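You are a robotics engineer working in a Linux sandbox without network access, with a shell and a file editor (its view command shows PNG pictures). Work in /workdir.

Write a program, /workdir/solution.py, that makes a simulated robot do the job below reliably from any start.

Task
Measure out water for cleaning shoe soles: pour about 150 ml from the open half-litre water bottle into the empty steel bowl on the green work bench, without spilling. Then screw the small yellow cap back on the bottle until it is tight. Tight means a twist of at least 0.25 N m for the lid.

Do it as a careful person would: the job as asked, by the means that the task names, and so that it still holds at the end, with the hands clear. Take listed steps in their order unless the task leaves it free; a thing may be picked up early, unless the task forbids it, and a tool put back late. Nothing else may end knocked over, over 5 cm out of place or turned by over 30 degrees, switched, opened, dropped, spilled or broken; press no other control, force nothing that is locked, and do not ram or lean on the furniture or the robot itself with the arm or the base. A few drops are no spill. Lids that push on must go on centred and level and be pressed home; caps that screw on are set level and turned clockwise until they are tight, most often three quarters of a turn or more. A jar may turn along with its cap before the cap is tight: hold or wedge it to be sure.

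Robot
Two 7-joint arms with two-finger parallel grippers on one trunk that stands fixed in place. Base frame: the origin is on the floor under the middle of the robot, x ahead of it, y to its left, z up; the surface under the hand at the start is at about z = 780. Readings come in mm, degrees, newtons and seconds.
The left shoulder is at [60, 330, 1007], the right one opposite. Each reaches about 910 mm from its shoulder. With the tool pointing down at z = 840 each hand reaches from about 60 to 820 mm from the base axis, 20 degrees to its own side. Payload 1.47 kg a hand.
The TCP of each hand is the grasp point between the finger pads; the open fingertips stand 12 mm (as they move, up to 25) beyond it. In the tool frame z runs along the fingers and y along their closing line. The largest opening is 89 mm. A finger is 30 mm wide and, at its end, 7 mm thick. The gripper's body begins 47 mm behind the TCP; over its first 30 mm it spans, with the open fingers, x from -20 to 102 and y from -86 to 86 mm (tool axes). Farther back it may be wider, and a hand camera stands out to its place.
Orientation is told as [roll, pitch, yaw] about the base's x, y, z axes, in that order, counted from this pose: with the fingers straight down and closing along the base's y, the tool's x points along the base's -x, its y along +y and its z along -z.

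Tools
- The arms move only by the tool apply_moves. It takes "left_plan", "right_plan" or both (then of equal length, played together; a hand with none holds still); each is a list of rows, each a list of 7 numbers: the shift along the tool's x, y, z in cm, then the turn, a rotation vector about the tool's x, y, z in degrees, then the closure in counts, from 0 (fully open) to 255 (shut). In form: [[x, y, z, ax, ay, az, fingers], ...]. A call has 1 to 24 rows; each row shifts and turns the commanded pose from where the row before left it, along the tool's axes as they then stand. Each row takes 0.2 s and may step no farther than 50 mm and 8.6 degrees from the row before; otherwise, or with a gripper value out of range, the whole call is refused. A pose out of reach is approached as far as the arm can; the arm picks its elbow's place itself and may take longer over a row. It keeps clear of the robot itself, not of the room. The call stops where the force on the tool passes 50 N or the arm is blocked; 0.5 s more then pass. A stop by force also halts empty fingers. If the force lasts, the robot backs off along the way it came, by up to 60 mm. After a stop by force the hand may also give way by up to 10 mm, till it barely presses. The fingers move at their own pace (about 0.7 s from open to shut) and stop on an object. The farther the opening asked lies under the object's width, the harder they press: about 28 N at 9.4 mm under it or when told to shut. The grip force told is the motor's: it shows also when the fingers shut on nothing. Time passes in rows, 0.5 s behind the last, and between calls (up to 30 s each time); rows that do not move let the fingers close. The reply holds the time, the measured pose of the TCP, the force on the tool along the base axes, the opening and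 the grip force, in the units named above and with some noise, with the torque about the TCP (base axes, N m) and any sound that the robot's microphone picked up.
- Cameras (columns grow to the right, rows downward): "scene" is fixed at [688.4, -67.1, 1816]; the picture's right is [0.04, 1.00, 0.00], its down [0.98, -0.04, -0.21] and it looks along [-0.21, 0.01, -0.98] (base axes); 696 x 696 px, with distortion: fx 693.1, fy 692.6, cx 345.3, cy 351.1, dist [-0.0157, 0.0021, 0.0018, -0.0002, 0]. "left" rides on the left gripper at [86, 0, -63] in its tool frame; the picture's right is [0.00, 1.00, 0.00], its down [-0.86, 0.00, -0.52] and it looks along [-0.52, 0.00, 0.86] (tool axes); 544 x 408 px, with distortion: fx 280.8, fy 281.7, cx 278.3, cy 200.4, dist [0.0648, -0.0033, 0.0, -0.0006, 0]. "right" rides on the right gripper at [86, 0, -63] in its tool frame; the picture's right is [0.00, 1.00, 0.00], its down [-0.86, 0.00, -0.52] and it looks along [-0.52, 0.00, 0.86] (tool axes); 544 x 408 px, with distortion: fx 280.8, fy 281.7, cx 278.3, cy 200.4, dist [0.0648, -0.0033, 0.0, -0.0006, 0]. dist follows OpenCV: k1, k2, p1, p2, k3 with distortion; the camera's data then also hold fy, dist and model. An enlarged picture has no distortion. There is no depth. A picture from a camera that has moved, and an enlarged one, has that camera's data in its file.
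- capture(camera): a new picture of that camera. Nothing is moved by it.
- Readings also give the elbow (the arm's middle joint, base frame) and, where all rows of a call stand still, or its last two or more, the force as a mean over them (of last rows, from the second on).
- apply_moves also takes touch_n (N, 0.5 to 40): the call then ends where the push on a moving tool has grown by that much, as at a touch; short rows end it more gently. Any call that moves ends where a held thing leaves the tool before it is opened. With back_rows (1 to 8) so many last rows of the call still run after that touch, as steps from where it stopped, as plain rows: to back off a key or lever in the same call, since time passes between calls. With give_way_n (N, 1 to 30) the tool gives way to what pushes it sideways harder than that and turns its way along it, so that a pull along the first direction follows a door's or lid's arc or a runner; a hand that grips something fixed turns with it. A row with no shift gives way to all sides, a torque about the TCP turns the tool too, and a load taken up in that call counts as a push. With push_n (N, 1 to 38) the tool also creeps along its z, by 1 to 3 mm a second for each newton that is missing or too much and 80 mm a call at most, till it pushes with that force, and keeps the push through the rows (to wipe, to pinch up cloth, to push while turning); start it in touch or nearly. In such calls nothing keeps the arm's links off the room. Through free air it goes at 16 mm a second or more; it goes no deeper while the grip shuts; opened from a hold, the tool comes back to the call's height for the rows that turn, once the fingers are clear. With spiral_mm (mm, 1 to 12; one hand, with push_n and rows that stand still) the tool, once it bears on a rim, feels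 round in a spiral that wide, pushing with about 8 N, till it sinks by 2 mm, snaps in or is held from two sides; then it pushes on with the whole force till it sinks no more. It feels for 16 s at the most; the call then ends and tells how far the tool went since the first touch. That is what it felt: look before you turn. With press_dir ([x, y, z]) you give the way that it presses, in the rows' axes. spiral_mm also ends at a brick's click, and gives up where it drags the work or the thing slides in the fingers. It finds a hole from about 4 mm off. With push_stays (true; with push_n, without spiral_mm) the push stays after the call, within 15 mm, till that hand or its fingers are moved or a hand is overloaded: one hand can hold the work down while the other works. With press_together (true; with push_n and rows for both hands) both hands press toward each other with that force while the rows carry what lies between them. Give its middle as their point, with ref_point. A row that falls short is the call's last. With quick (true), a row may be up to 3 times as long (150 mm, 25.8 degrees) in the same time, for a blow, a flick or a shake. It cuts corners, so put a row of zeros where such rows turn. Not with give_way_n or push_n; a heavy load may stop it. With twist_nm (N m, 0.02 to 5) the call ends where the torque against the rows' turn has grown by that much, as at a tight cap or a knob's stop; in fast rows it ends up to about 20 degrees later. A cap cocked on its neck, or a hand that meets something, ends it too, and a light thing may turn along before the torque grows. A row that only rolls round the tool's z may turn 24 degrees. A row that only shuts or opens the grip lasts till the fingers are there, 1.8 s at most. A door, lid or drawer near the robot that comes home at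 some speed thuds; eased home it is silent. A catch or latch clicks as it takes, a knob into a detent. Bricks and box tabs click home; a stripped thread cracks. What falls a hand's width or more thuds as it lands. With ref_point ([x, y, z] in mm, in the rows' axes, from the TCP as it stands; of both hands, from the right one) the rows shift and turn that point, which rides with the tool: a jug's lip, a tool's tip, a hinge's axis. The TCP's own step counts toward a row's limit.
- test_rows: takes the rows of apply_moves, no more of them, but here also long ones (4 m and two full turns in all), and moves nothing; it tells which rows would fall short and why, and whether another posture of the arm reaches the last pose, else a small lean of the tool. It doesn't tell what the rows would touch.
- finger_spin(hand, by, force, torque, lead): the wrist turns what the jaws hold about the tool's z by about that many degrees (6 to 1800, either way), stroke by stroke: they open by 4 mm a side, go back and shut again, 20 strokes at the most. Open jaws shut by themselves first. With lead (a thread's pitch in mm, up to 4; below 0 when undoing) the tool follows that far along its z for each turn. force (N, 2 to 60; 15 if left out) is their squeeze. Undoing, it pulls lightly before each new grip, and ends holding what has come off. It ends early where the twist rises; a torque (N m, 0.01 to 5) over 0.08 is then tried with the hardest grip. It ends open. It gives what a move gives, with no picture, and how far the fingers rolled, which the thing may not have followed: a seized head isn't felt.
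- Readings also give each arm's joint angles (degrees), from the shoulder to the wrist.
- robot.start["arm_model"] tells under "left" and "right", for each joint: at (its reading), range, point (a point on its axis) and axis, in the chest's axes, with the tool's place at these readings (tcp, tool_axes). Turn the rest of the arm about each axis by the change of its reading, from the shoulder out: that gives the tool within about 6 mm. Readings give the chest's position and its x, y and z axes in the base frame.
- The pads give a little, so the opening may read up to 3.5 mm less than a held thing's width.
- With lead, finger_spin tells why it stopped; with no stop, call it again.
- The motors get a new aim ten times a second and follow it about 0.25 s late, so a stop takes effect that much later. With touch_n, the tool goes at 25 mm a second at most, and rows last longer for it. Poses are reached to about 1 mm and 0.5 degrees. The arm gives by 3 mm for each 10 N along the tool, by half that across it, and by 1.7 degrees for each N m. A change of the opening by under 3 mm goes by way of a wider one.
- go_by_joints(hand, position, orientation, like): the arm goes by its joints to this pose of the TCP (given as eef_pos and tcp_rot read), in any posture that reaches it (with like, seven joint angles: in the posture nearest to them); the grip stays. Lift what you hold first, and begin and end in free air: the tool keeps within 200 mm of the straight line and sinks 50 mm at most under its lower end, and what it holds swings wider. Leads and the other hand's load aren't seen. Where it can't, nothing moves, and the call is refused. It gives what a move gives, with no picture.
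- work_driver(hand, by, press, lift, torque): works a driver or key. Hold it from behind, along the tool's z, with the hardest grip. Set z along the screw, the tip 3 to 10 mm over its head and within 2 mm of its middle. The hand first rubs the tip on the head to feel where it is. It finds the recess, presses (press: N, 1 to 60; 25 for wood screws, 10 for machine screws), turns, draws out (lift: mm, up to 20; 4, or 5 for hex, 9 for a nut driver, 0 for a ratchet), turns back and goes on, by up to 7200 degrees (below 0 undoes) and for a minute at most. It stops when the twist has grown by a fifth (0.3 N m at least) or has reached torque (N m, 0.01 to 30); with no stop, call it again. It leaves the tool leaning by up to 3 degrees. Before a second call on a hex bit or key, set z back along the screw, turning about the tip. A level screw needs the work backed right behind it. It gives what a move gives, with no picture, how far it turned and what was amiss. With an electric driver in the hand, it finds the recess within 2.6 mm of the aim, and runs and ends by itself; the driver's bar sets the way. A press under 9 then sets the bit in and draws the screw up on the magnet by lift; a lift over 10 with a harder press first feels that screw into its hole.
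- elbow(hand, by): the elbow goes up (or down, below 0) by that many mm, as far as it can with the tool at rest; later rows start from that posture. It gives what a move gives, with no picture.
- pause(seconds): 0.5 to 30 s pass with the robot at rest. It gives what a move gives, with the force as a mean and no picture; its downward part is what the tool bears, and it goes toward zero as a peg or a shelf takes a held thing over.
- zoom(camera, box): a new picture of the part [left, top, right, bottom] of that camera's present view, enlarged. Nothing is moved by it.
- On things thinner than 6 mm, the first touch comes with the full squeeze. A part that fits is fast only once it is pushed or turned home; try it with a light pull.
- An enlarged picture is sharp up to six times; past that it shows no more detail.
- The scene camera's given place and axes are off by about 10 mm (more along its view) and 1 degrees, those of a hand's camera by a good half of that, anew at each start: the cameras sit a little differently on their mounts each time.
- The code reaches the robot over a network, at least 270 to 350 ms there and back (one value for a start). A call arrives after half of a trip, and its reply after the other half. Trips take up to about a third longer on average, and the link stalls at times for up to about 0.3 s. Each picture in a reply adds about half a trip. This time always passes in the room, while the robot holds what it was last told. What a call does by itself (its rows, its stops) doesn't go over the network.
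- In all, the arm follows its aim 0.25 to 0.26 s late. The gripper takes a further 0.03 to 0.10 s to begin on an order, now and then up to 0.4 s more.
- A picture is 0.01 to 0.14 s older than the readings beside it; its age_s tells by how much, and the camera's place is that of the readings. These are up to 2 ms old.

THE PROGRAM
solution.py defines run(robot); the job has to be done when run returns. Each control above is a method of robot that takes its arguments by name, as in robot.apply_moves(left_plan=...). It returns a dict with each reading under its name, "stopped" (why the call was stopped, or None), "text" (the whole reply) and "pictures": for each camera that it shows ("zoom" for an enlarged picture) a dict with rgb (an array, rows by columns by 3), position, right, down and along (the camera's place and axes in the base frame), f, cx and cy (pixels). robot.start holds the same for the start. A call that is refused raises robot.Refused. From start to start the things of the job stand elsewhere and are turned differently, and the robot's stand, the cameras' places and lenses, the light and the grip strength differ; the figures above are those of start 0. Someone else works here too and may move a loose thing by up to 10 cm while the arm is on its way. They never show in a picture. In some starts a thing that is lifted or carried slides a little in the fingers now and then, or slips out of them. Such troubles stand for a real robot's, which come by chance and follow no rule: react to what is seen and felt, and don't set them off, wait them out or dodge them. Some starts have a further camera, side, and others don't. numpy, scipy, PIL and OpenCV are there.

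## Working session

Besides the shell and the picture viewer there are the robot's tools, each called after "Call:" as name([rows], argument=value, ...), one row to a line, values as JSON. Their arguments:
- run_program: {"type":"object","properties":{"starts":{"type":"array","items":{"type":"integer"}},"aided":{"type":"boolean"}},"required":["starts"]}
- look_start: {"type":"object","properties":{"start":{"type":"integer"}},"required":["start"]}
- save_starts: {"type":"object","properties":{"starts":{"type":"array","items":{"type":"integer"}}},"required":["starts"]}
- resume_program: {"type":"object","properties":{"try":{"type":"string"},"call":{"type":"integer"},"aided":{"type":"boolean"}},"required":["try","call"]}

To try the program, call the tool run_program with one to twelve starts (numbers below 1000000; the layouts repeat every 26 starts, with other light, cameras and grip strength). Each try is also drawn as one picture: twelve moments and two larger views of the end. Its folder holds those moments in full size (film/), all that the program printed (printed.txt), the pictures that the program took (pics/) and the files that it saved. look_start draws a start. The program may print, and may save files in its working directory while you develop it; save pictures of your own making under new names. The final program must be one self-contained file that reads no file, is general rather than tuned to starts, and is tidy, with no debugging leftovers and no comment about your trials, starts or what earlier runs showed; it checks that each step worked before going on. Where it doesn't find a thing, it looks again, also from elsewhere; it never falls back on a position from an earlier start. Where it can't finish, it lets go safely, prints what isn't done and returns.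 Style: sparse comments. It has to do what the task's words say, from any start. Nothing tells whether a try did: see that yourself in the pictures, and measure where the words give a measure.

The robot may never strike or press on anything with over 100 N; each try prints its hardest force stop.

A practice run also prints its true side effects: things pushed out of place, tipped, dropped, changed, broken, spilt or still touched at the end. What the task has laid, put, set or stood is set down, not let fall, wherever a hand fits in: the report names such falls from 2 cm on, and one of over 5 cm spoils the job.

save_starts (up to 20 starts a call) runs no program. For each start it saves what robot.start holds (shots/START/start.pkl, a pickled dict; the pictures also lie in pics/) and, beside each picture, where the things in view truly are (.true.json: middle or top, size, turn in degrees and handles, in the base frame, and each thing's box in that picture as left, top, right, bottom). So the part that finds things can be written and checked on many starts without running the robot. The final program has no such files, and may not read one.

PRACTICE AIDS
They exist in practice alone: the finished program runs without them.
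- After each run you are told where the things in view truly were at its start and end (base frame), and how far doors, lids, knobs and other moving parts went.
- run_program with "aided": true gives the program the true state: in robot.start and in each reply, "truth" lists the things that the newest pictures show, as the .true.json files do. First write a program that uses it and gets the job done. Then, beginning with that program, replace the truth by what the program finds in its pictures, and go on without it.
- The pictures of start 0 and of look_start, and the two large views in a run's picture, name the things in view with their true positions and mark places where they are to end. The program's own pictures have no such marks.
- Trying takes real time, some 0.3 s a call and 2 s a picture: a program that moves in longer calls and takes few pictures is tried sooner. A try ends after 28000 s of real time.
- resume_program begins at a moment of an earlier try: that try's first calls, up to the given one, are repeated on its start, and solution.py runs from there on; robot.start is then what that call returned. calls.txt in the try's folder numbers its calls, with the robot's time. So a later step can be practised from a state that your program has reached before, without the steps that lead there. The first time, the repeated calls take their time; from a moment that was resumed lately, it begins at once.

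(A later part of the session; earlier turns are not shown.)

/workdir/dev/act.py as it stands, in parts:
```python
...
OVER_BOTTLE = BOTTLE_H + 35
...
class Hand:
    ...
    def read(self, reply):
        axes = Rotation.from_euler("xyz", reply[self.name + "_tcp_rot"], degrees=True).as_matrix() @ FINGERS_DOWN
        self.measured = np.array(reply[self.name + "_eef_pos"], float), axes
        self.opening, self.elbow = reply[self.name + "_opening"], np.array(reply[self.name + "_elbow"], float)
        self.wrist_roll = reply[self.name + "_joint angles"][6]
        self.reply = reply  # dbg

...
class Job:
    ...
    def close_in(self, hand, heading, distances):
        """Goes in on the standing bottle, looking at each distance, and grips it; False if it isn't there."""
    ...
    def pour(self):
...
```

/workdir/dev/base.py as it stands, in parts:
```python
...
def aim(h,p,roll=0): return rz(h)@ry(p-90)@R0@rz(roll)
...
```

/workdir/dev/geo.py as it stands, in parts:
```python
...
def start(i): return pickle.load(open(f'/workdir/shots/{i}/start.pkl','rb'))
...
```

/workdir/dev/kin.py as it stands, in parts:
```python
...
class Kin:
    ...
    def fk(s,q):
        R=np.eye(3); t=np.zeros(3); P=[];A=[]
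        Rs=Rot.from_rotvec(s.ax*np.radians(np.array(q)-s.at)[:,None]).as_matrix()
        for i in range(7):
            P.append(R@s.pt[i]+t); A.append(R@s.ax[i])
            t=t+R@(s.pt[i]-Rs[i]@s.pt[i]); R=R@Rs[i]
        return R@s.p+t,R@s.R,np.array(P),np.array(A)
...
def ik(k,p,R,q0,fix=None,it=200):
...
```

```bash
cd /workdir; cut -c1-250 runs/031_start92/dbg.txt | sed -n 1,135p
```

```text
2 mount [-1.1  4.5 -8.2] [ 0.7  0.2 -0.2] 0.8 
4 mount [-0.7 -5.8  2.8] [-0.4 -0.3  0. ] 0.89 
4 survey [ 3.7 -0.3] [-1.7  1. ] [ 775.1 -176.3] [0.9, 0.87, 0.88, 1.0, 1.0, 0.75, 0.96, 0.0, 1.0, 1.0]
15 close_in 200 [-2.6 -2.3] [0.95]
17 close_in 110 [-1.9 -1.5] [0.78]
20 close_in 55 [-3.3 -0.2] [0.74]
22 close_in 2 [-4.2  0.5] [0.68]
25 stance [690.4  12.7 890. ] 94.55 4.55 5.0 5.0 
25 carry [688.8 -98.5 877. ] [690.4  12.7] 13.0 [0. 0.] 
27 see_bottle True [ 1.2 -1.2  0.4  0.3] [-3.9  0.8  0.9] 0.0 0 [0.61]
32 see_bottle True [ 1.1 -0.9 -0.8  0.1] [-3.8 -0.4  0.7] 0.0 0 [0.74]
36 bowl [-4.2 -5.1] [-1.7  1. ] [1.0]
40 see_bottle True [ 3.3 -1.1 -1.6  2.1] [-0.7 -1.2 -0.1] 2.1 0 [0.65]
40 bowl [-4.2 -6.1] [-1.7  1. ] [1.0]
73 see_bottle True [ 3.4 -1.1 -1.6  2.1] [-0.6 -1.2 -0.3] 2.16 0 [0.65]
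73 weight 4.11 
78 see_bottle True [ 2.7 -1.1 -1.3  1.5] [-1.8 -1.2  1. ] 35.39 35 [0.61]
83 see_bottle True [ 0.7 -0.6 -0.8  0.3] [-4.2  0.2  0.5] 70.52 70 [0.69]
83 bowl [-4.3 -6.3] [-1.7  1. ] [1.0]
106 see_bottle True [ 0.6 -0.6 -1.   0.6] [-3.5 -0.3  0.5] 83.42 83 [0.74]
106 pour 83.57 104.98 97.86 99.48 
106 bowl [-4.5 -6.3] [-1.7  1. ] [1.0]
133 see_bottle True [ 0.6 -0.6 -1.   0.6] [-4.6 -0.   1.1] 85.26 85 [0.72]
133 pour 85.15 142.75 135.58 136.25 
133 bowl [-4.5 -6.2] [-1.7  1. ] [1.0]
160 see_bottle True [ 5.9 -0.6 -2.9  4.7] [ 1.5 -1.4 -0.1] 85.69 85 [0.58]
160 pour 85.73 151.52 156.98 152.19 
169 see_bottle True [ 3.4 -1.1 -1.6  2.1] [-1.1 -1.3 -0.3] 2.85 5 [0.61]
197 see_bottle True [ 3.4 -1.1 -1.6  2.1] [-1.1 -1.2 -0.2] 2.86 5 [0.62]
197 weight 2.55 
201 carry [692.3  11.7 890.3] [850.  20.] 13.0 [60.  0.] [1.0]
208 see_bottle True [ 3.3 -1.1 -1.5  2. ] [-1.3 -0.8 -0.4] 0.0 2 [0.61]
212 see_bottle True [ 1.  -1.  -0.8  0. ] [-3.4 -0.8  0.1] 2.0 2 [0.69]
219 set_down 0.32 [-4.  -0.3] 
221 close_in 4 [-4.2  0.3] [0.6]
236 cap 110 11.74 18 [-1.4 -1. ] False ([770.0, -180.0, 786.0], [780.0, 793.0], -90.0, 0) [0.98]
239 cap 35 11.74 18 [-0.3 -0.7] False ([770.0, -180.0, 786.0], [780.0, 793.0], -90.0, 0) [0.84]
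241 cap 0 11.74 18 [-0.3 -0.5] False ([770.0, -180.0, 786.0], [780.0, 793.0], -90.0, 0) [0.98]
252 off right [ 0.7  0.4 -1.6] {'stopped': 'stopped in row 6 (right hand): the held thing left the tool; the commanded pose is now the measured one', 'heard': 'thud'} 
257 carry [847.8  22.3 877. ] [902. 224.] 55.0 [0. 0.] [1.0]
261 see_bottle True [ 1.1 -1.3  0.2  0.4] [-4.2 -0.1  0.2] 0.13 0 [0.62]
267 see_bottle True [ 1.2 -1.3  0.2  0.4] [-3.8 -1.   0.3] 0.0 1 [0.67]
274 see_bottle True [ 1.3 -1.5  0.2  0.6] [-3.  -1.4  0.1] 0.0 0 [0.61]
283 set_down 0.29 [-3.  -1.2] 
285 close_in 4 [-4.7 -3. ] [0.62]
300 cap 110 17.59 18 [-1.4 -2.3] True ([766.0, -103.0, 786.0], [780.0, 793.0], 45.0, 180) [0.86]
336 cap 110 17.51 18 [-1.8 -2.4] True ([766.0, -103.0, 786.0], [780.0, 793.0], 45.0, 180) [1.0, 0.77]
338 cap 35 17.51 18 [-2.6 -1.7] True ([766.0, -103.0, 786.0], [780.0, 793.0], 45.0, 180) [0.75]
341 cap 0 17.51 18 None False ([766.0, -103.0, 786.0], [780.0, 793.0], 45.0, 180) [0.57, 0.41]
349 off right [20.4 49.5 -1.4] {'stopped': 'stopped in row 9 (right hand): the held thing left the tool; the commanded pose is now the measured one'} 
374 cap 110 16.21 18 [-1.8 -2.5] True ([754.0, -125.0, 786.0], [780.0, 793.0], 43.0, 180) [1.0, 0.86]
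377 cap 35 16.21 18 [-2.7 -1.8] True ([754.0, -125.0, 786.0], [780.0, 793.0], 43.0, 180) [0.7]
379 cap 0 16.21 18 None False ([754.0, -125.0, 786.0], [780.0, 793.0], 43.0, 180) [0.59, 0.52]
388 off right [-0.1 -0.   0. ] {'stopped': 'stopped in row 9 (right hand): the held thing left the tool; the commanded pose is now the measured one'} 
410 cap 110 97.7 65 [ 1.  -0.9] True ([703.0, -239.0, 786.0], [780.0, 793.0], 74.0, 180) [1.0, 0.7]
413 cap 35 97.7 65 [0.6 0.1] True ([703.0, -239.0, 786.0], [780.0, 793.0], 74.0, 180) [0.64]
416 cap 0 97.7 65 None False ([703.0, -239.0, 786.0], [780.0, 793.0], 74.0, 180) [0.59, 0.59]
433 on side [ 700.9 -220.4  808.7] ([701.0, -238.0, 796.0], [774.0, 817.0], 8.0, 90) 
439 swung [ 705.4 -254.1  810.3] ([701.0, -238.0, 796.0], [774.0, 817.0], 8.0, 90) 
446 off right [ 0.5 -3.2  2.3] {'stopped': 'stopped in row 18 (right hand): the held thing left the tool; the commanded pose is now the measured one'} 
470 cap 110 99.46 65 [ 0.3 -0.6] False ([700.0, -222.0, 786.0], [780.0, 793.0], -43.0, 0) [1.0, 1.0]
485 search bottle [904.9 217.4] [-3.1 -6.6] [1.0, 0.92]
491 close_in 200 [-2.5 -2.3] [0.93]
493 close_in 110 [-1.9 -1.6] [0.83]
495 close_in 55 [-3.5 -0.7] [0.84]
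498 close_in 2 [-3.8  0.1] [0.65]
509 cap 110 9.39 0 [ 0.  -0.4] False ([700.0, -222.0, 786.0], [780.0, 793.0], -43.0, 0) [0.95]
512 cap 35 9.39 0 [ 0.1 -0.1] False ([700.0, -222.0, 786.0], [780.0, 793.0], -43.0, 0) [0.91]
514 cap 0 9.39 0 [-0.1  0.3] False ([700.0, -222.0, 786.0], [780.0, 793.0], -43.0, 0) [0.93]
524 carry [904.2 224.1 877. ] [ 694. -212.] 55.0 [0. 0.] 
527 see_bottle True [ 3.2 -1.4 -1.3  3.6] [ 0.  -0.8 -1.6] 3.71 0 [0.58]
539 see_bottle True [ 1.  -1.3  1.8  2.1] [-3.8  0.6  1.1] 5.69 4 [0.62]
550 off left [16.5 34.5  1.1] {'left hand out of reach, approached as fa': 'row 8 (row 8: joint 1 at its end (1 is at the shoulder); short by 13.0 mm and 0.0 degrees)'} 
550 see_bottle True [ 1.2 -1.3  1.9  1.9] [-3.1  0.9  1.5] 0.7 1 [0.65]
553 off left [17.1 34.5  1.1] {'left hand out of reach, approached as fa': 'row 1 (row 1: joint 1 at its end (1 is at the shoulder); short by 19.0 mm and 1.0 degrees)'} 
553 see_bottle True [ 1.1 -1.3  1.9  1.8] [-3.1  0.9  1.6] 0.69 1 [0.65]
556 off left [17.1 34.5  1.1] {'left hand out of reach, approached as fa': 'row 1 (row 1: joint 1 at its end (1 is at the shoulder); short by 19.0 mm and 1.0 degrees)'} 
556 see_bottle True [ 1.1 -1.3  1.8  1.8] [-3.1  0.9  1.6] 0.69 1 [0.64]
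559 off left [17.  34.5  1. ] {'left hand out of reach, approached as fa': 'row 1 (row 1: joint 1 at its end (1 is at the shoulder); short by 19.0 mm and 1.0 degrees)'} 
559 see_bottle True [ 1.1 -1.3  1.9  1.9] [-3.1  0.9  1.6] 0.77 1 [0.65]
562 off left [17.  34.5  1.1] {'left hand out of reach, approached as fa': 'row 1 (row 1: joint 1 at its end (1 is at the shoulder); short by 19.0 mm and 1.0 degrees)'} 
562 see_bottle True [ 1.1 -1.3  1.8  1.9] [-3.1  0.9  1.6] 0.73 1 [0.64]
564 carry [ 711.  -177.2  933.1] [ 694. -212.] 13.0 [0. 0.] 
565 off left [ 7.7 16.7 42.2] {'left hand out of reach, approached as fa': 'row 1 (row 1: joint 1 at its end (1 is at the shoulder); short by 23.0 mm and 0.0 degrees)'} 
565 see_bottle True [ 1.1 -1.3  1.9  1.9] [-3.6  1.2  1.4] 0.77 1 [0.66]
568 off left [ 7.1 16.9 40.5] {'left hand out of reach, approached as fa': 'row 1 (row 1: joint 1 at its end (1 is at the shoulder); short by 22.0 mm and 0.0 degrees)'} 
568 see_bottle True [ 1.1 -1.3  1.8  1.9] [-2.9  0.8  1.4] 0.7 1 [0.62]
571 off left [ 7.8 16.7 39.4] {'left hand out of reach, approached as fa': 'row 1 (row 1: joint 1 at its end (1 is at the shoulder); short by 21.0 mm and 0.0 degrees)'} 
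571 see_bottle True [ 1.1 -1.3  1.8  1.9] [-2.9  0.6  2. ] 0.74 1 [0.62]
573 off left [ 7.  16.9 38.1] {'left hand out of reach, approached as fa': 'row 1 (row 1: joint 1 at its end (1 is at the shoulder); short by 21.0 mm and 0.0 degrees)'} 
573 see_bottle True [ 1.1 -1.3  1.8  1.9] [-3.8  1.3  2.1] 0.68 1 [0.64]
576 off left [ 6.4 16.1 36.7] {'left hand out of reach, approached as fa': 'row 1 (row 1: joint 1 at its end (1 is at the shoulder); short by 19.0 mm and 0.0 degrees)'} 
576 see_bottle True [ 1.1 -1.3  1.9  1.9] [-2.7  1.   2.5] 0.78 1 [0.65]
579 carry [ 709.4 -178.1  927. ] [ 694. -212.] 13.0 [0. 0.] 
580 off left [ 7.7 16.8 36.3] {'left hand out of reach, approached as fa': 'row 1 (row 1: joint 1 at its end (1 is at the shoulder); short by 20.0 mm and 0.0 degrees)'} 
580 see_bottle True [ 1.1 -1.3  1.8  1.9] [-3.4  1.   2. ] 0.72 1 [0.62]
583 off left [ 6.7 16.2 34.4] {'left hand out of reach, approached as fa': 'row 1 (row 1: joint 1 at its end (1 is at the shoulder); short by 19.0 mm and 0.0 degrees)'} 
583 see_bottle True [ 1.1 -1.3  1.8  1.9] [-3.3  1.1  2. ] 0.52 1 [0.65]
586 off left [ 7.2 16.6 34.1] {'left hand out of reach, approached as fa': 'row 1 (row 1: joint 1 at its end (1 is at the shoulder); short by 18.0 mm and 0.0 degrees)'} 
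586 see_bottle True [ 1.1 -1.3  1.8  1.9] [-3.1  1.1  1.6] 0.63 1 [0.62]
588 off left [ 7.2 16.5 32. ] {'left hand out of reach, approached as fa': 'row 1 (row 1: joint 1 at its end (1 is at the shoulder); short by 18.0 mm and 0.0 degrees)'} 
588 see_bottle True [ 1.1 -1.3  1.9  1.9] [-3.   0.8  1.6] 0.58 1 [0.66]
591 off left [ 6.4 16.3 31.7] {'left hand out of reach, approached as fa': 'row 1 (row 1: joint 1 at its end (1 is at the shoulder); short by 17.0 mm and 0.0 degrees)'} 
591 see_bottle True [ 1.1 -1.3  1.9  1.9] [-2.7  1.4  2.2] 0.58 1 [0.64]
594 carry [ 708.4 -178.6  921.7] [ 694. -212.] 13.0 [0. 0.] 
595 off left [ 7.2 16.4 31.1] {'left hand out of reach, approached as fa': 'row 1 (row 1: joint 1 at its end (1 is at the shoulder); short by 17.0 mm and 0.0 degrees)'} 
595 see_bottle True [ 1.1 -1.3  1.9  1.9] [-3.7  1.4  1.4] 0.6 1 [0.62]
598 off left [ 6.8 16.3 29.7] {'left hand out of reach, approached as fa': 'row 1 (row 1: joint 1 at its end (1 is at the shoulder); short by 17.0 mm and 0.0 degrees)'} 
598 see_bottle True [ 1.1 -1.3  1.9  1.9] [-2.8  1.2  2.2] 0.6 1 [0.65]
600 off left [ 7.2 16.3 29. ] {'left hand out of reach, approached as fa': 'row 1 (row 1: joint 1 at its end (1 is at the shoulder); short by 16.0 mm and 0.0 degrees)'} 
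600 see_bottle True [ 1.1 -1.3  1.9  1.9] [-2.8  1.2  1.5] 0.59 1 [0.65]
603 off left [ 6.4 16.2 28.5] {'left hand out of reach, approached as fa': 'row 1 (row 1: joint 1 at its end (1 is at the shoulder); short by 16.0 mm and 0.0 degrees)'} 
603 see_bottle True [ 1.1 -1.3  1.9  2. ] [-3.6  1.1  2.2] 0.63 1 [0.62]
605 off left [ 6.6 15.8 27.2] {'left hand out of reach, approached as fa': 'row 1 (row 1: joint 1 at its end (1 is at the shoulder); short by 16.0 mm and 0.0 degrees)'} 
605 see_bottle True [ 1.2 -1.3  1.9  1.9] [-3.4  0.9  1.8] 0.58 1 [0.65]
608 carry [ 707.7 -179.2  917.3] [ 694. -212.] 13.0 [0. 0.] 
609 off left [ 6.  16.  26.6] {'left hand out of reach, approached as fa': 'row 1 (row 1: joint 1 at its end (1 is at the shoulder); short by 16.0 mm and 0.0 degrees)'} 
609 see_bottle True [ 1.1 -1.3  1.9  1.9] [-3.3  0.6  2.2] 0.57 1 [0.64]
612 off left [ 6.1 16.6 25.7] {'left hand out of reach, approached as fa': 'row 1 (row 1: joint 1 at its end (1 is at the shoulder); short by 15.0 mm and 0.0 degrees)'} 
612 see_bottle True [ 1.2 -1.3  1.9  1.9] [-3.2  0.6  1.8] 0.57 1 [0.65]
615 off left [ 6.3 16.2 24.6] {'left hand out of reach, approached as fa': 'row 1 (row 1: joint 1 at its end (1 is at the shoulder); short by 15.0 mm and 0.0 degrees)'} 
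615 see_bottle True [ 1.1 -1.3  1.8  1.9] [-2.9  0.7  2.1] 0.56 1 [0.62]
618 off left [ 5.5 16.  23.7] {'left hand out of reach, approached as fa': 'row 1 (row 1: joint 1 at its end (1 is at the shoulder); short by 15.0 mm and 0.0 degrees)'} 
618 see_bottle True [ 1.1 -1.3  1.8  1.9] [-2.8  0.8  1.4] 0.49 1 [0.62]
621 off left [ 5.4 15.7 23.4] {'left hand out of reach, approached as fa': 'row 1 (row 1: joint 1 at its end (1 is at the shoulder); short by 14.0 mm and 0.0 degrees)'} 
621 see_bottle True [ 1.1 -1.3  1.8  1.8] [-3.6  1.6  1.5] 0.46 1 [0.62]
624 carry [ 706.5 -179.4  913. ] [ 694. -212.] 13.0 [0. 0.] 
624 off left [ 6.2 15.7 22.9] {'left hand out of reach, approached as fa': 'row 1 (row 1: joint 1 at its end (1 is at the shoulder); short by 14.0 mm and 0.0 degrees)'} 
624 see_bottle True [ 1.1 -1.3  1.8  1.9] [-3.4  1.3  2.2] 0.09 2 [0.62]
627 off left [ 5.5 15.8 21.9] {'left hand out of reach, approached as fa': 'row 1 (row 1: joint 1 at its end (1 is at the shoulder); short by 13.0 mm and 0.0 degrees)'} 
627 see_bottle True [ 1.2 -1.3  1.8  1.9] [-3.   1.2  1.7] 0.17 2 [0.64]
630 off left [ 5.9 15.5 21.3] {'left hand out of reach, approached as fa': 'row 1 (row 1: joint 1 at its end (1 is at the shoulder); short by 13.0 mm and 0.0 degrees)'} 
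630 see_bottle True [ 1.2 -1.3  1.9  1.9] [-2.9  1.1  2. ] 0.16 2 [0.64]
632 off left [ 5.1 15.  20.4] {'left hand out of reach, approached as fa': 'row 1 (row 1: joint 1 at its end (1 is at the shoulder); short by 13.0 mm and 0.0 degrees)'} 
632 see_bottle True [ 1.1 -1.3  1.9  1.9] [-3.7  0.9  1.8] 0.15 2 [0.68]
```

```bash
cd /workdir && tail -5 runs/031_start92/dbg.txt | cut -c1-260; grep -n "off\|stance\|carry" runs/031_start89/dbg.txt | cut -c1-230; grep -h "pour\|weight" runs/031_start9[01]/dbg.txt runs/031_start89/dbg.txt; cat dev/kin.py; python3 - <<'E'
import pickle,numpy as np
np.set_printoptions(precision=0,suppress=True,linewidth=200)
def shots(p):
    with open(p,'rb') as f:
        while True:
            try: yield pickle.load(f)
            except EOFError: return
for s in (92,89):
    last=None
    for e in shots(f'runs/031_start{s}/shots.pkl'):
        if e['cam']=='left':
            q=np.array(e['q'])
            if last is None or abs(q-last).max()>12: print(s,round(e['t']),e['tag'],q); last=q
E
```

```text
760 see_bottle True [ 0.3 -1.3  0.3  2.5] [-3.3  0.2  1.9] 0.15 1 [0.64]
766 see_bottle True [ 5.1 -1.2 -1.5  1.8] [ 1.6 -0.7 -0.1] 4.26 2 [0.47]
773 set_down 0.75 [ 1.9 -1.3] 
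786 off right [-23.8  24.1   0. ] {'right hand out of reach, approached as f': 'row 3 (row 3: the arm is stretched; short by 6.0 mm and 0.0 degrees)'} 
788 off right [-23.5  22.6  -1.4] {'right hand out of reach, approached as f': 'row 1 (row 1: the arm is stretched; short by 7.0 mm and 0.0 degrees)'} 
8:26 stance [700.4  90.4 890. ] 91.31 1.31 3.69 3.69 
9:26 carry [808.4 -49.7 877. ] [700.4  90.4] 13.0 [0. 0.] 
18:89 off left [0.6 2.1 2.5] {'left hand out of reach, approached as fa': 'row 9 (row 9: joint 2, 5 at its end (1 is at the shoulder); short by 3.0 mm and 4.0 degrees)'} 
20:92 off left [1.4 0.2 3.2] {'left hand out of reach, approached as fa': 'row 2 (row 2: joint 2, 5 at its end (1 is at the shoulder); short by 4.0 mm and 5.0 degrees)'} 
22:95 off left [1.9 2.5 4.5] {} 
24:98 off left [1.7 2.3 3.8] {'left hand out of reach, approached as fa': 'row 2 (row 2: joint 2, 5 at its end (1 is at the shoulder); short by 5.0 mm and 3.0 degrees)'} 
26:101 off left [2.8 0.7 4.8] {'left hand out of reach, approached as fa': 'row 2 (row 2: joint 2, 5 at its end (1 is at the shoulder); short by 3.0 mm and 2.0 degrees)'} 
29:109 stance [700.4  90.4 890. ] 91.31 1.31 3.69 3.69 
30:109 carry [706.   92.  894.8] [700.4  90.4] 13.0 [0. 0.] 
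36:126 off left [-2.1 -1.4  1.9] {'left hand out of reach, approached as fa': 'row 8 (row 8: joint 5 at its end (1 is at the shoulder); short by 1.0 mm and 4.0 degrees)'} 
38:129 off left [-0.8 -2.5  3.4] {'left hand out of reach, approached as fa': 'row 2 (row 2: joint 5 at its end (1 is at the shoulder); short by 2.0 mm and 3.0 degrees)'} 
40:133 off left [ 0.2 -1.8  4.3] {'left hand out of reach, approached as fa': 'row 2 (row 2: joint 5 at its end (1 is at the shoulder); short by 3.0 mm and 3.0 degrees)'} 
42:136 off left [ 1.4 -2.6  4.7] {'left hand out of reach, approached as fa': 'row 2 (row 2: joint 5 at its end (1 is at the shoulder); short by 3.0 mm and 3.0 degrees)'} 
44:139 off left [ 2.1 -2.8  5.6] {'left hand out of reach, approached as fa': 'row 1 (row 1: joint 5 at its end (1 is at the shoulder); short by 3.0 mm and 3.0 degrees)'} 
47:148 stance [724.8  88.7 890. ] 101.31 11.31 6.31 3.69 
48:148 carry [700.5  87.3 896.3] [724.8  88.7] 13.0 [0. 0.] 
64:259 carry [723.1  88.  891.8] [726.  64.] 13.0 [0. 0.] [1.0]
72:306 carry [720.9  64.6 877. ] [ 694. -212.] 13.0 [0. 0.] 
83:376 off right [-1.3  0.3 -2.1] {'stopped': 'the twist at the wrist rose to the torque asked for', 'fingers rolled': 265.0, 'strokes': 4} 
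85:390 off right [-0.7  0.7  0.2] {'stopped': 'the twist at the wrist rose to the torque asked for', 'fingers rolled': 1.0, 'strokes': 2} 
89 weight 4.12 
121 pour 83.52 110.41 117.23 113.68 
148 pour 84.93 131.08 132.52 133.25 
175 pour 85.27 141.01 137.61 139.84 
202 pour 85.53 153.7 159.02 156.43 
239 weight 2.53 
96 weight 4.17 
129 pour 83.27 102.09 104.99 105.06 
156 pour 84.81 136.48 146.79 143.85 
184 pour 85.17 144.92 151.89 152.05 
220 weight 2.74 
78 weight 4.11 
189 pour 83.57 110.81 115.19 112.22 
216 pour 85.0 139.45 147.81 145.02 
254 weight 2.66 
import numpy as np, sys
sys.path.insert(0,'/workdir/dev')
from base import *
from geo import start
class Kin:
    def __init__(s,m):
        s.at=np.array(m['at']); s.lim=np.array(m['range']); s.pt=np.array(m['point'])+[0,0,1007.]; s.ax=np.array(m['axis']); s.ax/=np.linalg.norm(s.ax,axis=1)[:,None]
        s.p=np.array(m['tcp'])+[0,0,1007.]; s.R=np.array(m['tool_axes']).T
    def fk(s,q):
        R=np.eye(3); t=np.zeros(3); P=[];A=[]
        Rs=Rot.from_rotvec(s.ax*np.radians(np.array(q)-s.at)[:,None]).as_matrix()
        for i in range(7):
            P.append(R@s.pt[i]+t); A.append(R@s.ax[i])
            t=t+R@(s.pt[i]-Rs[i]@s.pt[i]); R=R@Rs[i]
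        return R@s.p+t,R@s.R,np.array(P),np.array(A)
if __name__=='__main__':
    m=start(1)['arm_model']
    for h,q in (('left',[-50.0,68.3,70.9,104.6,-158.3,11.7,11.3]),('left',[21.3,42.7,10.5,84.7,-145.8,11.6,-38.1]),('right',[148.2,-83.5,-70.9,72.5,-90.0,108.5,-175.6]),('left',[0,0,0,0,0,0,0]),('right',[0,0,0,0,0,0,0])):
        k=Kin(m[h]); p,R,P,A=k.fk(q); print(h,p,np.round(rpy(R),1),'elbow',P[3],'wrist',P[4],'in tool',(P[4]-p)@R)
    def wdist(p,R,j):
        j=np.radians(j); w=p+np.c_[-76*np.cos(j),-76*np.sin(j),np.full(len(j),-247)]@R.T
        return np.linalg.norm(w-SH['left'],axis=1)
    for W in ([926,388],[860,47],[893,307],[882,200],[834,335],[707,271],[743,485],[362,180]):
        W=np.array(W+[890.]); d=W-SH['left']; az=np.degrees(np.arctan2(d[1],d[0]))
        for pitch in (25,15):
          out=[]
          for jr in ((-60,60),(-100,100),(-165,165)):
            best=(1e9,)
            for psi in range(20,111,5):
              for de in range(20,101,10):
                u=np.array([np.cos(np.radians(psi)),np.sin(np.radians(psi)),0])
                p=W-u*116-d/np.linalg.norm(d)*35
                v=max(wdist(p,rz(psi)@ry(phi)@aim(-de,pitch),np.arange(jr[0],jr[1]+1,5)).min() for phi in (65,88))
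                best=min(best,(round(v),psi,de))
            out.append(best)
          print(W[:2],round(az),pitch,out)
def ik(k,p,R,q0,fix=None,it=200):
    q=np.array(q0,float); w=np.ones(7)
    if fix is not None: w[fix]=0
    for _ in range(it):
        a,A,P,X=k.fk(q); e=np.r_[(p-a)/300,Rot.from_matrix(R@A.T).as_rotvec()]
        if np.linalg.norm(e)<1e-4: return q
        J=np.r_[np.cross(X,a-P).T/300,X.T]*w
        d=J.T@np.linalg.solve(J@J.T+1e-3*np.eye(6),e); d*=min(1,0.2/np.abs(d).max())
        q=np.clip(q+np.degrees(d),k.lim[:,0],k.lim[:,1])
92 2 survey [  49.  -40.  -14.  127.  -24.   73. -140.]
92 15 close_in [  31.    6.    7.  126. -140.   20.  -32.]
92 17 close_in [  33.   22.    4.  110. -144.   20.  -31.]
92 20 close_in [  32.   33.    4.   98. -144.   19.  -32.]
92 22 close_in [  31.   43.    4.   84. -142.   16.  -36.]
92 32 see_bottle [  35.   36.   -3.   95. -122.   24.  -44.]
92 40 see_bottle [  37.   33.   -5.  101. -108.   34.  -48.]
92 78 see_bottle [  28.   32.    2.  105. -141.   34.   10.]
92 83 see_bottle [  18.   33.   12.  111. -164.   49.   56.]
92 106 see_bottle [  15.   35.   15.  113. -171.   56.   70.]
92 169 see_bottle [  40.   33.   -8.  102. -120.   35.  -37.]
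92 208 see_bottle [  26.   56.   -7.   64. -109.   14.  -58.]
92 261 see_bottle [ 20.  56.  -3.  60. -92.   6. -83.]
92 285 close_in [  10.   63.  -12.   54. -100.    2.  -68.]
92 491 close_in [ 155.  -30. -155.  120.  -27.  -31. -176.]
92 493 close_in [ 164.  -45. -161.   99.  -27.  -26. -176.]
92 495 close_in [ 168.  -56. -161.   83.  -27.  -20. -176.]
92 498 close_in [ 170.  -70. -160.   59.  -50.  -12. -156.]
92 527 see_bottle [ 162.  -68. -145.   59.  -73.   -2. -145.]
92 539 see_bottle [ 164.  -63. -123.   76. -140.   20.  -85.]
92 550 see_bottle [ 175.  -90.  -89.   77. -144.   49. -116.]
92 766 see_bottle [ 158.  -95.  -89.   81. -149.   52. -114.]
89 2 survey [  54.  -41.  -17.  127.  -27.   74. -137.]
89 16 close_in [  38.   18.   -8.  109. -137.   15.  -34.]
89 18 close_in [  35.   36.   -9.   88. -138.   11.  -32.]
89 20 close_in [  33.   48.  -10.   72. -132.    6.  -38.]
89 23 close_in [  32.   62.  -16.   54. -109.    0.  -56.]
89 34 see_bottle [  37.   43.  -18.   84. -126.   12.  -35.]
89 44 see_bottle [  41.   30.  -20.  105. -126.   21.  -31.]
89 83 see_bottle [  24.   27.   -2.  111. -161.   32.   25.]
89 89 see_bottle [ -53.  118.   90.  115. -176.   45.  -55.]
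89 109 see_bottle [ -38.   70.   79.  116. -148.   68.  -78.]
89 122 see_bottle [ -47.   85.   82.  119. -165.   58.  -51.]
89 126 see_bottle [ -46.   73.   74.  116. -175.   44.  -10.]
89 148 see_bottle [ -21.   42.   56.  112. -134.   54.  -57.]
89 161 see_bottle [ -28.   52.   61.  109. -147.   52.  -23.]
89 166 see_bottle [ -37.   66.   67.  113. -175.   56.   12.]
89 189 see_bottle [ -23.   49.   50.  114. -175.   61.   47.]
89 226 see_bottle [   1.   37.   32.  104. -122.   52.  -51.]
89 261 see_bottle [  -2.   36.   32.  104. -130.   39.  -51.]
89 265 see_bottle [  -7.   37.   34.  104. -150.   31.  -42.]
89 316 see_bottle [   8.   46.   31.   88. -133.   25.  -60.]
89 324 see_bottle [  20.   61.   32.   65. -121.   20.  -80.]
```

```bash
cd /workdir && cat > dev/t_q.py <<'E'
import pickle,numpy as np,glob,sys,re
sys.path.insert(0,'/workdir/dev')
from kin import Kin
from geo import start
np.set_printoptions(precision=0,suppress=True,linewidth=200)
K=Kin(start(1)['arm_model']['left'])
def shots(p):
    with open(p,'rb') as f:
        while True:
            try: yield pickle.load(f)
            except EOFError: return
if __name__=='__main__':
  print(K.lim.tolist())
  rows=[]
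  for pat in sys.argv[1:]:
    for d in sorted(glob.glob('runs/'+pat)):
        try: S=[e for e in shots(d+'/shots.pkl') if e['cam']=='left']
        except FileNotFoundError: continue
        st=re.findall(r'stance \[(.*?)\] (\S+) (\S+)',open(d+'/dbg.txt').read())
        if not st: continue
        n=int(d.split('start')[1]); b=np.array(S[-1]['truth']['steel water bowl']['centre'][:2]); way=np.degrees(np.arctan2(b[1]-330,b[0]-60))
        sb=[e for e in S if e['tag']=='see_bottle']; top=max(sb,key=lambda e:e['truth']['water bottle']['tilt'])
        g=[e for e in S if e['tag']=='close_in'][3]
        el=min(K.fk(e['q'])[2][3][2] for e in S)
        rows.append((n%26,f"L{n%26:2d} {d[5:8]}/{n:<6d} bowl{b} tip-way {float(st[-1][1])-way:.0f} ac {float(st[-1][1])-float(st[-1][2]):.0f} grasp{np.array(g['q'])[[0,1,2,4,5]]} t{top['truth']['water bottle']['tilt']} {np.array(top['q'])} elb{el:.0f}"))
  for r in sorted(rows): print(r[1])
E
python3 dev/t_q.py '016*' '017*' '026*' '028*' '029*' '031*'
```

```text
[[-175.0, 175.0], [-116.0, 118.0], [-175.0, 175.0], [-3.0, 181.0], [-175.0, 175.0], [-95.0, 178.0], [-175.0, 175.0]]
L 0 016/52     bowl[362. 180.] tip-way 120 ac 50 grasp[-115.  -65.  129.  -23.  -24.] t31 [ -59.  -73.  104.  126.    8.    7. -101.] elb1079
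L 0 017/52     bowl[362. 180.] tip-way 120 ac 78 grasp[-115.  -65.  129.  -23.  -24.] t60 [   7.  -34.   64.  164. -103.   28.   44.] elb1102
L 0 028/78     bowl[362. 180.] tip-way 111 ac 90 grasp[  40.   40.   -6. -140.   12.] t60 [  62.  -14.    3.  173. -136.   61.   48.] elb1146
L 0 029/1040   bowl[362. 180.] tip-way 110 ac 90 grasp[  35.   51.   -3. -135.    9.] t60 [  63.  -16.    6.  174. -134.   61.   47.] elb1150
L 1 016/53     bowl[882. 200.] tip-way 100 ac 90 grasp[  22.   49.   10. -136.   14.] t1 [  18.   58.    2.   61. -102.   19.  -71.] elb1118
L 1 017/53     bowl[882. 200.] tip-way 100 ac 90 grasp[  22.   49.    9. -136.   15.] t60 [  -8.   68.   44.   61. -175.   16.   17.] elb1082
L 1 028/79     bowl[882. 200.] tip-way 100 ac 90 grasp[  44.   40.  -17. -148.    9.] t60 [ 31.  76. -42.  62. -17. -37. -64.] elb1041
L 1 029/2003   bowl[882. 200.] tip-way 100 ac 90 grasp[  34.   50.   -7. -138.    8.] t60 [ -10.   71.   50.   60. -174.   16.   10.] elb1071
L 2 016/54     bowl[893. 307.] tip-way 100 ac 90 grasp[  17.   54.   -9. -132.    6.] t1 [  22.   59.  -21.   57. -115.   -1.  -46.] elb1111
L 3 016/55     bowl[772. 251.] tip-way 110 ac 90 grasp[  43.   32.  -16. -157.   19.] t1 [  48.   46.  -14.   77. -143.    8.  -24.] elb1168
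L 3 028/81     bowl[772. 251.] tip-way 109 ac 90 grasp[  39.   21.  -11. -156.   21.] t60 [  38.   41.  -22.   96. -158.   33.   60.] elb1090
L 4 016/56     bowl[605. 208.] tip-way 110 ac 90 grasp[  25.   55.  -11. -130.    5.] t1 [  39.   33.  -16.  101. -126.   23.  -33.] elb1133
L 5 016/57     bowl[790. 297.] tip-way 100 ac 90 grasp[ 13.  69.  -7. -87.   3.] t1 [  32.   40.  -21.   91. -120.   17.  -36.] elb1065
L 5 017/57     bowl[790. 297.] tip-way 110 ac 90 grasp[ 13.  68.  -6. -87.   4.] t60 [  17.   41.   -1.   94. -156.   36.   46.] elb1066
L 5 029/654321 bowl[790. 297.] tip-way 100 ac 90 grasp[ 18.  70. -21. -71.  -2.] t60 [ 57.  88. -78. 101.  -4. -56. -36.] elb971
L 6 016/58     bowl[643. 136.] tip-way 110 ac 90 grasp[  32.   68.   30. -118.   18.] t2 [  22.   41.   29.   95. -127.   39.  -55.] elb1076
L 6 017/58     bowl[643. 136.] tip-way 110 ac 90 grasp[  30.   68.   33. -120.   20.] t60 [  -1.   29.   38.  125. -158.   55.   34.] elb1076
L 6 028/84     bowl[643. 136.] tip-way 110 ac 90 grasp[  36.   51.   16. -126.   16.] t60 [  23.   22.   10.  123. -162.   46.   48.] elb1085
L 7 016/59     bowl[735. 160.] tip-way 110 ac 90 grasp[ 25.  73.   6. -88.   8.] t1 [  40.   39.  -11.   93. -105.   30.  -49.] elb1045
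L 7 017/59     bowl[735. 160.] tip-way 110 ac 90 grasp[ 25.  73.   6. -88.   8.] t60 [  21.   36.    7.  102. -158.   39.   43.] elb1044
L 8 016/60     bowl[707. 271.] tip-way 110 ac 90 grasp[  28.   41.    4. -146.   16.] t3 [  31.   29.   -7.  108. -113.   38.  -41.] elb1183
L 8 029/123456 bowl[707. 271.] tip-way 110 ac 90 grasp[  24.   41.    8. -143.   18.] t60 [   6.   28.   13.  114. -163.   42.   46.] elb1178
L 8 029/31416  bowl[707. 271.] tip-way 110 ac 90 grasp[  33.   41.   -3. -146.   15.] t60 [  21.   28.   -1.  115. -157.   45.   48.] elb1180
L 9 016/61     bowl[743. 485.] tip-way 80 ac 90 grasp[  25.   64.  -18. -101.   -1.] t0 [ 26.  63. -21.  54. -96.  -2. -64.] elb1090
L10 016/62     bowl[689. 498.] tip-way 80 ac 90 grasp[ 144.  -53. -125. -143.   37.] t0 [ 144.  -51. -126.  100. -141.   36.  -68.] elb1159
L10 017/62     bowl[689. 498.] tip-way 80 ac 90 grasp[ 144.  -53. -125. -144.   37.] t60 [  93.  -96.  -99.  117. -165.   16.  -50.] elb966
L11 016/63     bowl[726. 232.] tip-way 100 ac 90 grasp[  26.   61.   -5. -111.    4.] t1 [  31.   29.   -7.  106. -127.   27.  -36.] elb1102
L11 029/77777  bowl[726. 232.] tip-way 110 ac 90 grasp[  22.   60.    4. -114.    9.] t60 [   3.   35.   20.  106. -164.   39.   41.] elb1106
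L11 031/89     bowl[726. 232.] tip-way 110 ac 90 grasp[  32.   62.  -16. -109.    0.] t85 [ -23.   49.   50.  114. -175.   62.   48.] elb869
L12 026/64     bowl[711. 262.] tip-way 110 ac 90 grasp[  28.   58.    5. -121.   10.] t86 [   7.   33.   14.  117. -168.   60.   72.] elb1120
L12 031/90     bowl[711. 262.] tip-way 110 ac 90 grasp[  30.   57.    2. -121.    9.] t86 [   8.   34.   13.  116. -170.   58.   74.] elb1123
L13 026/65     bowl[736. 299.] tip-way 110 ac 90 grasp[  33.   36.    6. -148.   20.] t85 [  66.   60.  -59.  108. -170.   48.  128.] elb1131
L13 031/91     bowl[736. 297.] tip-way 110 ac 90 grasp[   7.   42.   37. -144.   29.] t85 [ -25.   47.   46.  114. -173.   63.   50.] elb1179
L14 026/66     bowl[706. 151.] tip-way 110 ac 90 grasp[  33.   43.    1. -144.   15.] t85 [  19.   34.   13.  115. -164.   59.   70.] elb1092
L14 029/250004 bowl[706. 151.] tip-way 110 ac 90 grasp[  18.   45.   21. -139.   22.] t60 [   1.   36.   31.  109. -161.   44.   33.] elb1094
L14 031/92     bowl[705. 150.] tip-way 110 ac 90 grasp[  31.   43.    4. -142.   16.] t85 [  14.   36.   15.  113. -171.   56.   72.] elb982
L15 026/67     bowl[718. 250.] tip-way 110 ac 90 grasp[  50.   39.  -24. -161.   13.] t85 [  37.   35.  -16.  114. -166.   54.   87.] elb1159
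L16 026/68     bowl[834. 335.] tip-way 90 ac 90 grasp[  41.   30.  -22. -159.   19.] t85 [ -45.  119.  100.   79. -175.    8.  -40.] elb874
L17 026/69     bowl[926. 388.] tip-way 90 ac 90 grasp[  34.   44.  -24. -159.   10.] t86 [ -21.  106.   86.   42.  -89.  -13. -103.] elb921
L18 026/70     bowl[747. 332.] tip-way 80 ac 90 grasp[  39.   49.  -16. -145.    7.] t85 [ -68.  114.   85.  104. -170.    6.  -39.] elb883
L19 026/71     bowl[496. 241.] tip-way 110 ac 90 grasp[  12.   61.   41. -133.   26.] t86 [ -13.   13.   48.  159. -162.   79.   73.] elb1114
L23 029/50021  bowl[787. 196.] tip-way 110 ac 90 grasp[  38.   16.   -3. -158.   29.] t60 [  17.   42.    7.   91. -160.   33.   43.] elb1179
L23 029/999983 bowl[787. 196.] tip-way 110 ac 90 grasp[  49.   16.  -14. -158.   28.] t60 [  22.   41.   -1.   90. -161.   31.   49.] elb1172
L25 029/400009 bowl[761. 386.] tip-way 80 ac 90 grasp[  27.   41.   -8. -148.   14.] t60 [ -67.   90.   79.  104. -173.   10.  -35.] elb1000
```

```bash
cd /workdir
awk '$1>=241 && $1<=254 || $1>=340 && $1<=351 || $1>=378 && $1<=390 || $1>=438 && $1<=447' runs/031_start92/trace.txt | sed 's/L \[[^]]*\] \[[^]]*\] [0-9.]* //' | cut -c1-170
```

```text
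241 apply r R [ 767 -182  810] [-0.6  0.5 -0.1] 55.8 
241      [('bottle', [852.0, 21.0, 886.0], 0), ('lid', [770.0, -180.0, 786.0], 0)]
243 apply r R [ 767 -182  810] [-0.4 -0.8  0.6] 55.8 
244 apply r R [ 766 -181  810] [-0.4 -0.4  0. ] 31.1 
246 apply r R [ 766 -180  830] [ 1.4 -0.4  0.3] 31.1 
250 apply r R [ 766 -180 1058] [-0.6  1.1 -0.9] 31.1 
252 apply r R [ 647 -220 1107] [-0.2 -0.2 -0.6] 0.1 {'heard': 'thud'}
341 apply r R [ 760 -105  810] [ 0.5  0.  -0.5] 55.8 
341      [('bottle', [908.0, 224.0, 886.0], 0), ('lid', [766.0, -103.0, 786.0], 180)]
343 apply r R [ 760 -105  810] [1.1 0.8 0.5] 55.8 
344 apply r R [ 760 -105  810] [ 0.1 -0.7  1.4] 30.7 
346 apply r R [ 760 -105  831] [0.2 0.5 0.1] 30.7 
346      [('bottle', [908.0, 224.0, 886.0], 0), ('lid', [766.0, -103.0, 807.0], 180)]
346      [('bottle', [908.0, 224.0, 886.0], 0), ('lid', [766.0, -103.0, 807.0], 180)]
346      [('bottle', [908.0, 224.0, 886.0], 0), ('lid', [766.0, -103.0, 807.0], 180)]
349 apply r R [ 719 -218  833] [-0.1 -2.1 -1. ] 0.1 
379 apply r R [ 748 -128  809] [-0.4 -0.3 -0.4] 56.2 
379      [('bottle', [908.0, 224.0, 886.0], 0), ('lid', [754.0, -125.0, 786.0], 180)]
381 apply r R [ 749 -128  810] [-0.8  0.4 -0.2] 56.2 
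382 apply r R [ 749 -128  810] [-0.2  0.   0.7] 30.8 
384 apply r R [ 749 -128  830] [0.4 1.1 0.3] 30.8 
384      [('bottle', [908.0, 224.0, 886.0], 0), ('lid', [754.0, -127.0, 807.0], 180)]
384      [('bottle', [908.0, 224.0, 886.0], 0), ('lid', [754.0, -127.0, 806.0], 180)]
384      [('bottle', [908.0, 224.0, 886.0], 0), ('lid', [754.0, -127.0, 806.0], 180)]
388 apply r R [ 699 -268  835] [-0.7  0.3  0.1] 0.0 
439 apply r R [ 705 -254  810] [-1.3  1.4 -0.3] 45.2 
439      [('bottle', [908.0, 224.0, 886.0], 0), ('lid', [701.0, -238.0, 796.0], 90)]
440 apply r R [ 705 -254  810] [-0.1  0.  -0.3] 31.6 
442 apply r R [ 705 -254  830] [-0.4 -0.4 -0.4] 31.6 
446 apply r R [ 702 -233  831] [0.  0.8 0.1] 0.1 
```

```bash
cd /workdir && cat dev/base.py | head -40; cat dev/ed.py; python3 - <<'E'
import sys; sys.path.insert(0,'dev')
import numpy as np
from kin import Kin, ik
from geo import start
import importlib.util
sp=importlib.util.spec_from_file_location('s','dev/solution_030.py'); S=importlib.util.module_from_spec(sp); sp.loader.exec_module(S)
np.set_printoptions(precision=0,suppress=True,linewidth=200)
for n in (1,2,3):
  K=Kin(start(n)['arm_model']['left'])
  for p,h,pi in (((660,150,1140),-7,25),((680,150,1140),-7,25),((680,200,1140),0,25),((680,200,1140),0,20),((700,200,1140),0,25),((660,200,1130),0,15)):
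    q=ik(K,np.array(p,float),S.aim(h,pi),[30,5,0,120,-140,15,-35],fix=2); print(n,p,h,pi,q, None if q is None else K.fk(q)[2][4])
E
```

```text
import numpy as np, cv2, pickle, time
from scipy.spatial.transform import Rotation as Rot
import sys; sys.path.insert(0,'/workdir/dev')
from geo import Cam, rot_of, R0
np.set_printoptions(precision=2,suppress=True,linewidth=200)
def rz(a): return Rot.from_euler('z',a,degrees=True).as_matrix()
def ry(a): return Rot.from_euler('y',a,degrees=True).as_matrix()
def rx(a): return Rot.from_euler('x',a,degrees=True).as_matrix()
def aim(h,p,roll=0): return rz(h)@ry(p-90)@R0@rz(roll)
def rpy(R): return Rot.from_matrix(R@R0.T).as_euler('xyz',degrees=True).tolist()
SH={'left':np.array([60,330,1007.]),'right':np.array([60,-330,1007.])}
class Bot:
    def __init__(s,robot):
        s.r=robot; s.last=dict(robot.start); s.g={'left':0,'right':0}; s.log=[]; s.T={}
        s.note(robot.start)
    def note(s,r):
        for t in r.get('truth',[]): s.T[t['name']]=t
        if 'left_eef_pos' in r: s.last=r
        return r
    def call(s,name,**k): return s.note(getattr(s.r,name)(**k))
    def pose(s,h): return np.array(s.last[h+'_eef_pos']),rot_of(s.last[h+'_tcp_rot'])
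    def rows(s,h,poses,start=None):
        p,R=start or s.pose(h); out=[]
        for q,Q in poses:
            out.append([*((q-p)@R/10),*Rot.from_matrix(R.T@Q).as_rotvec(degrees=True),s.g[h]]); p,R=q,Q
        return [[float(v) for v in r] for r in out]
    def line(s,a,b,mm=35,deg=7,n=None):
        (p,R),(q,Q)=a,b; w=Rot.from_matrix(R.T@Q).as_rotvec()
        n=n or max(1,int(np.ceil(max(np.linalg.norm(q-p)/mm,np.degrees(np.linalg.norm(w))/deg))))
        return [(p+(q-p)*t,R@Rot.from_rotvec(w*t).as_matrix()) for t in np.arange(1,n+1)/n]
    def play(s,h,poses,**k):
        for i in range(0,len(poses),24):
            r=s.call('apply_moves',**{h+'_plan':s.rows(h,poses[i:i+24])},**k)
            if r['stopped'] or np.linalg.norm(s.pose(h)[0]-poses[i:i+24][-1][0])>10: break
        return r
    def go(s,h,p,R=None,mm=35,deg=7,**k):
        R=s.pose(h)[1] if R is None else R; p=np.array(p,float)
        r=s.play(h,s.line(s.pose(h),(p,R),mm,deg),**k); q,Q=s.pose(h)
        e=np.linalg.norm(q-p); a=np.degrees(Rot.from_matrix(R.T@Q).magnitude())
        if e>3 or a>1.5: print('short',h,round(e,1),round(a,1),str(s.extra(r))[:200])
import re
def sub(path, old, new):
    s=open(path).read(); assert s.count(old)==1,(s.count(old),old); open(path,'w').write(s.replace(old,new))
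def block(path, start, end, new):
    s=open(path).read(); assert s.count(start)==1,(s.count(start),start); i=s.index(start); j=s.index(end,i+1) if end else len(s); open(path,'w').write(s[:i]+new+s[j:])
SEE,ACT,DBG='/workdir/dev/see.py','/workdir/dev/act.py','/workdir/dev/dbg.py'
1 (660, 150, 1140) -7 25 [  12.   -1.    0.  116.  -78.    4. -100.] [ 441.  252. 1232.]
1 (680, 150, 1140) -7 25 [  11.    2.    0.  112.  -75.    4. -103.] [ 460.  252. 1229.]
1 (680, 200, 1140) 0 25 [  8.  -0.   0. 114. -78.   7. -99.] [ 451.  275. 1234.]
1 (680, 200, 1140) 0 20 [   8.    0.    0.  112. -103.    8.  -74.] [ 455.  273. 1244.]
1 (700, 200, 1140) 0 25 [   8.    3.    0.  110.  -76.    7. -101.] [ 470.  275. 1231.]
1 (660, 200, 1130) 0 15 [  11.   -3.    0.  116. -126.   13.  -50.] [ 434.  259. 1241.]
2 (660, 150, 1140) -7 25 [  12.   -1.    0.  116.  -78.    4. -100.] [ 441.  252. 1232.]
2 (680, 150, 1140) -7 25 [  11.    2.    0.  112.  -75.    4. -103.] [ 460.  252. 1229.]
2 (680, 200, 1140) 0 25 [  8.  -0.   0. 114. -78.   7. -99.] [ 451.  275. 1234.]
2 (680, 200, 1140) 0 20 [   8.    0.    0.  112. -103.    8.  -74.] [ 455.  273. 1244.]
2 (700, 200, 1140) 0 25 [   8.    3.    0.  110.  -76.    7. -101.] [ 470.  275. 1231.]
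2 (660, 200, 1130) 0 15 [  11.   -3.    0.  116. -126.   13.  -51.] [ 434.  259. 1241.]
3 (660, 150, 1140) -7 25 [  12.   -1.    0.  116.  -78.    4. -100.] [ 441.  252. 1232.]
3 (680, 150, 1140) -7 25 [  11.    2.    0.  112.  -75.    4. -103.] [ 460.  252. 1229.]
3 (680, 200, 1140) 0 25 [  8.  -0.   0. 114. -78.   7. -99.] [ 452.  275. 1234.]
3 (680, 200, 1140) 0 20 [   8.    0.    0.  112. -103.    8.  -74.] [ 455.  273. 1244.]
3 (700, 200, 1140) 0 25 [   8.    3.    0.  110.  -76.    7. -101.] [ 470.  275. 1231.]
3 (660, 200, 1130) 0 15 [  11.   -3.    0.  116. -126.   13.  -51.] [ 434.  259. 1241.]
```

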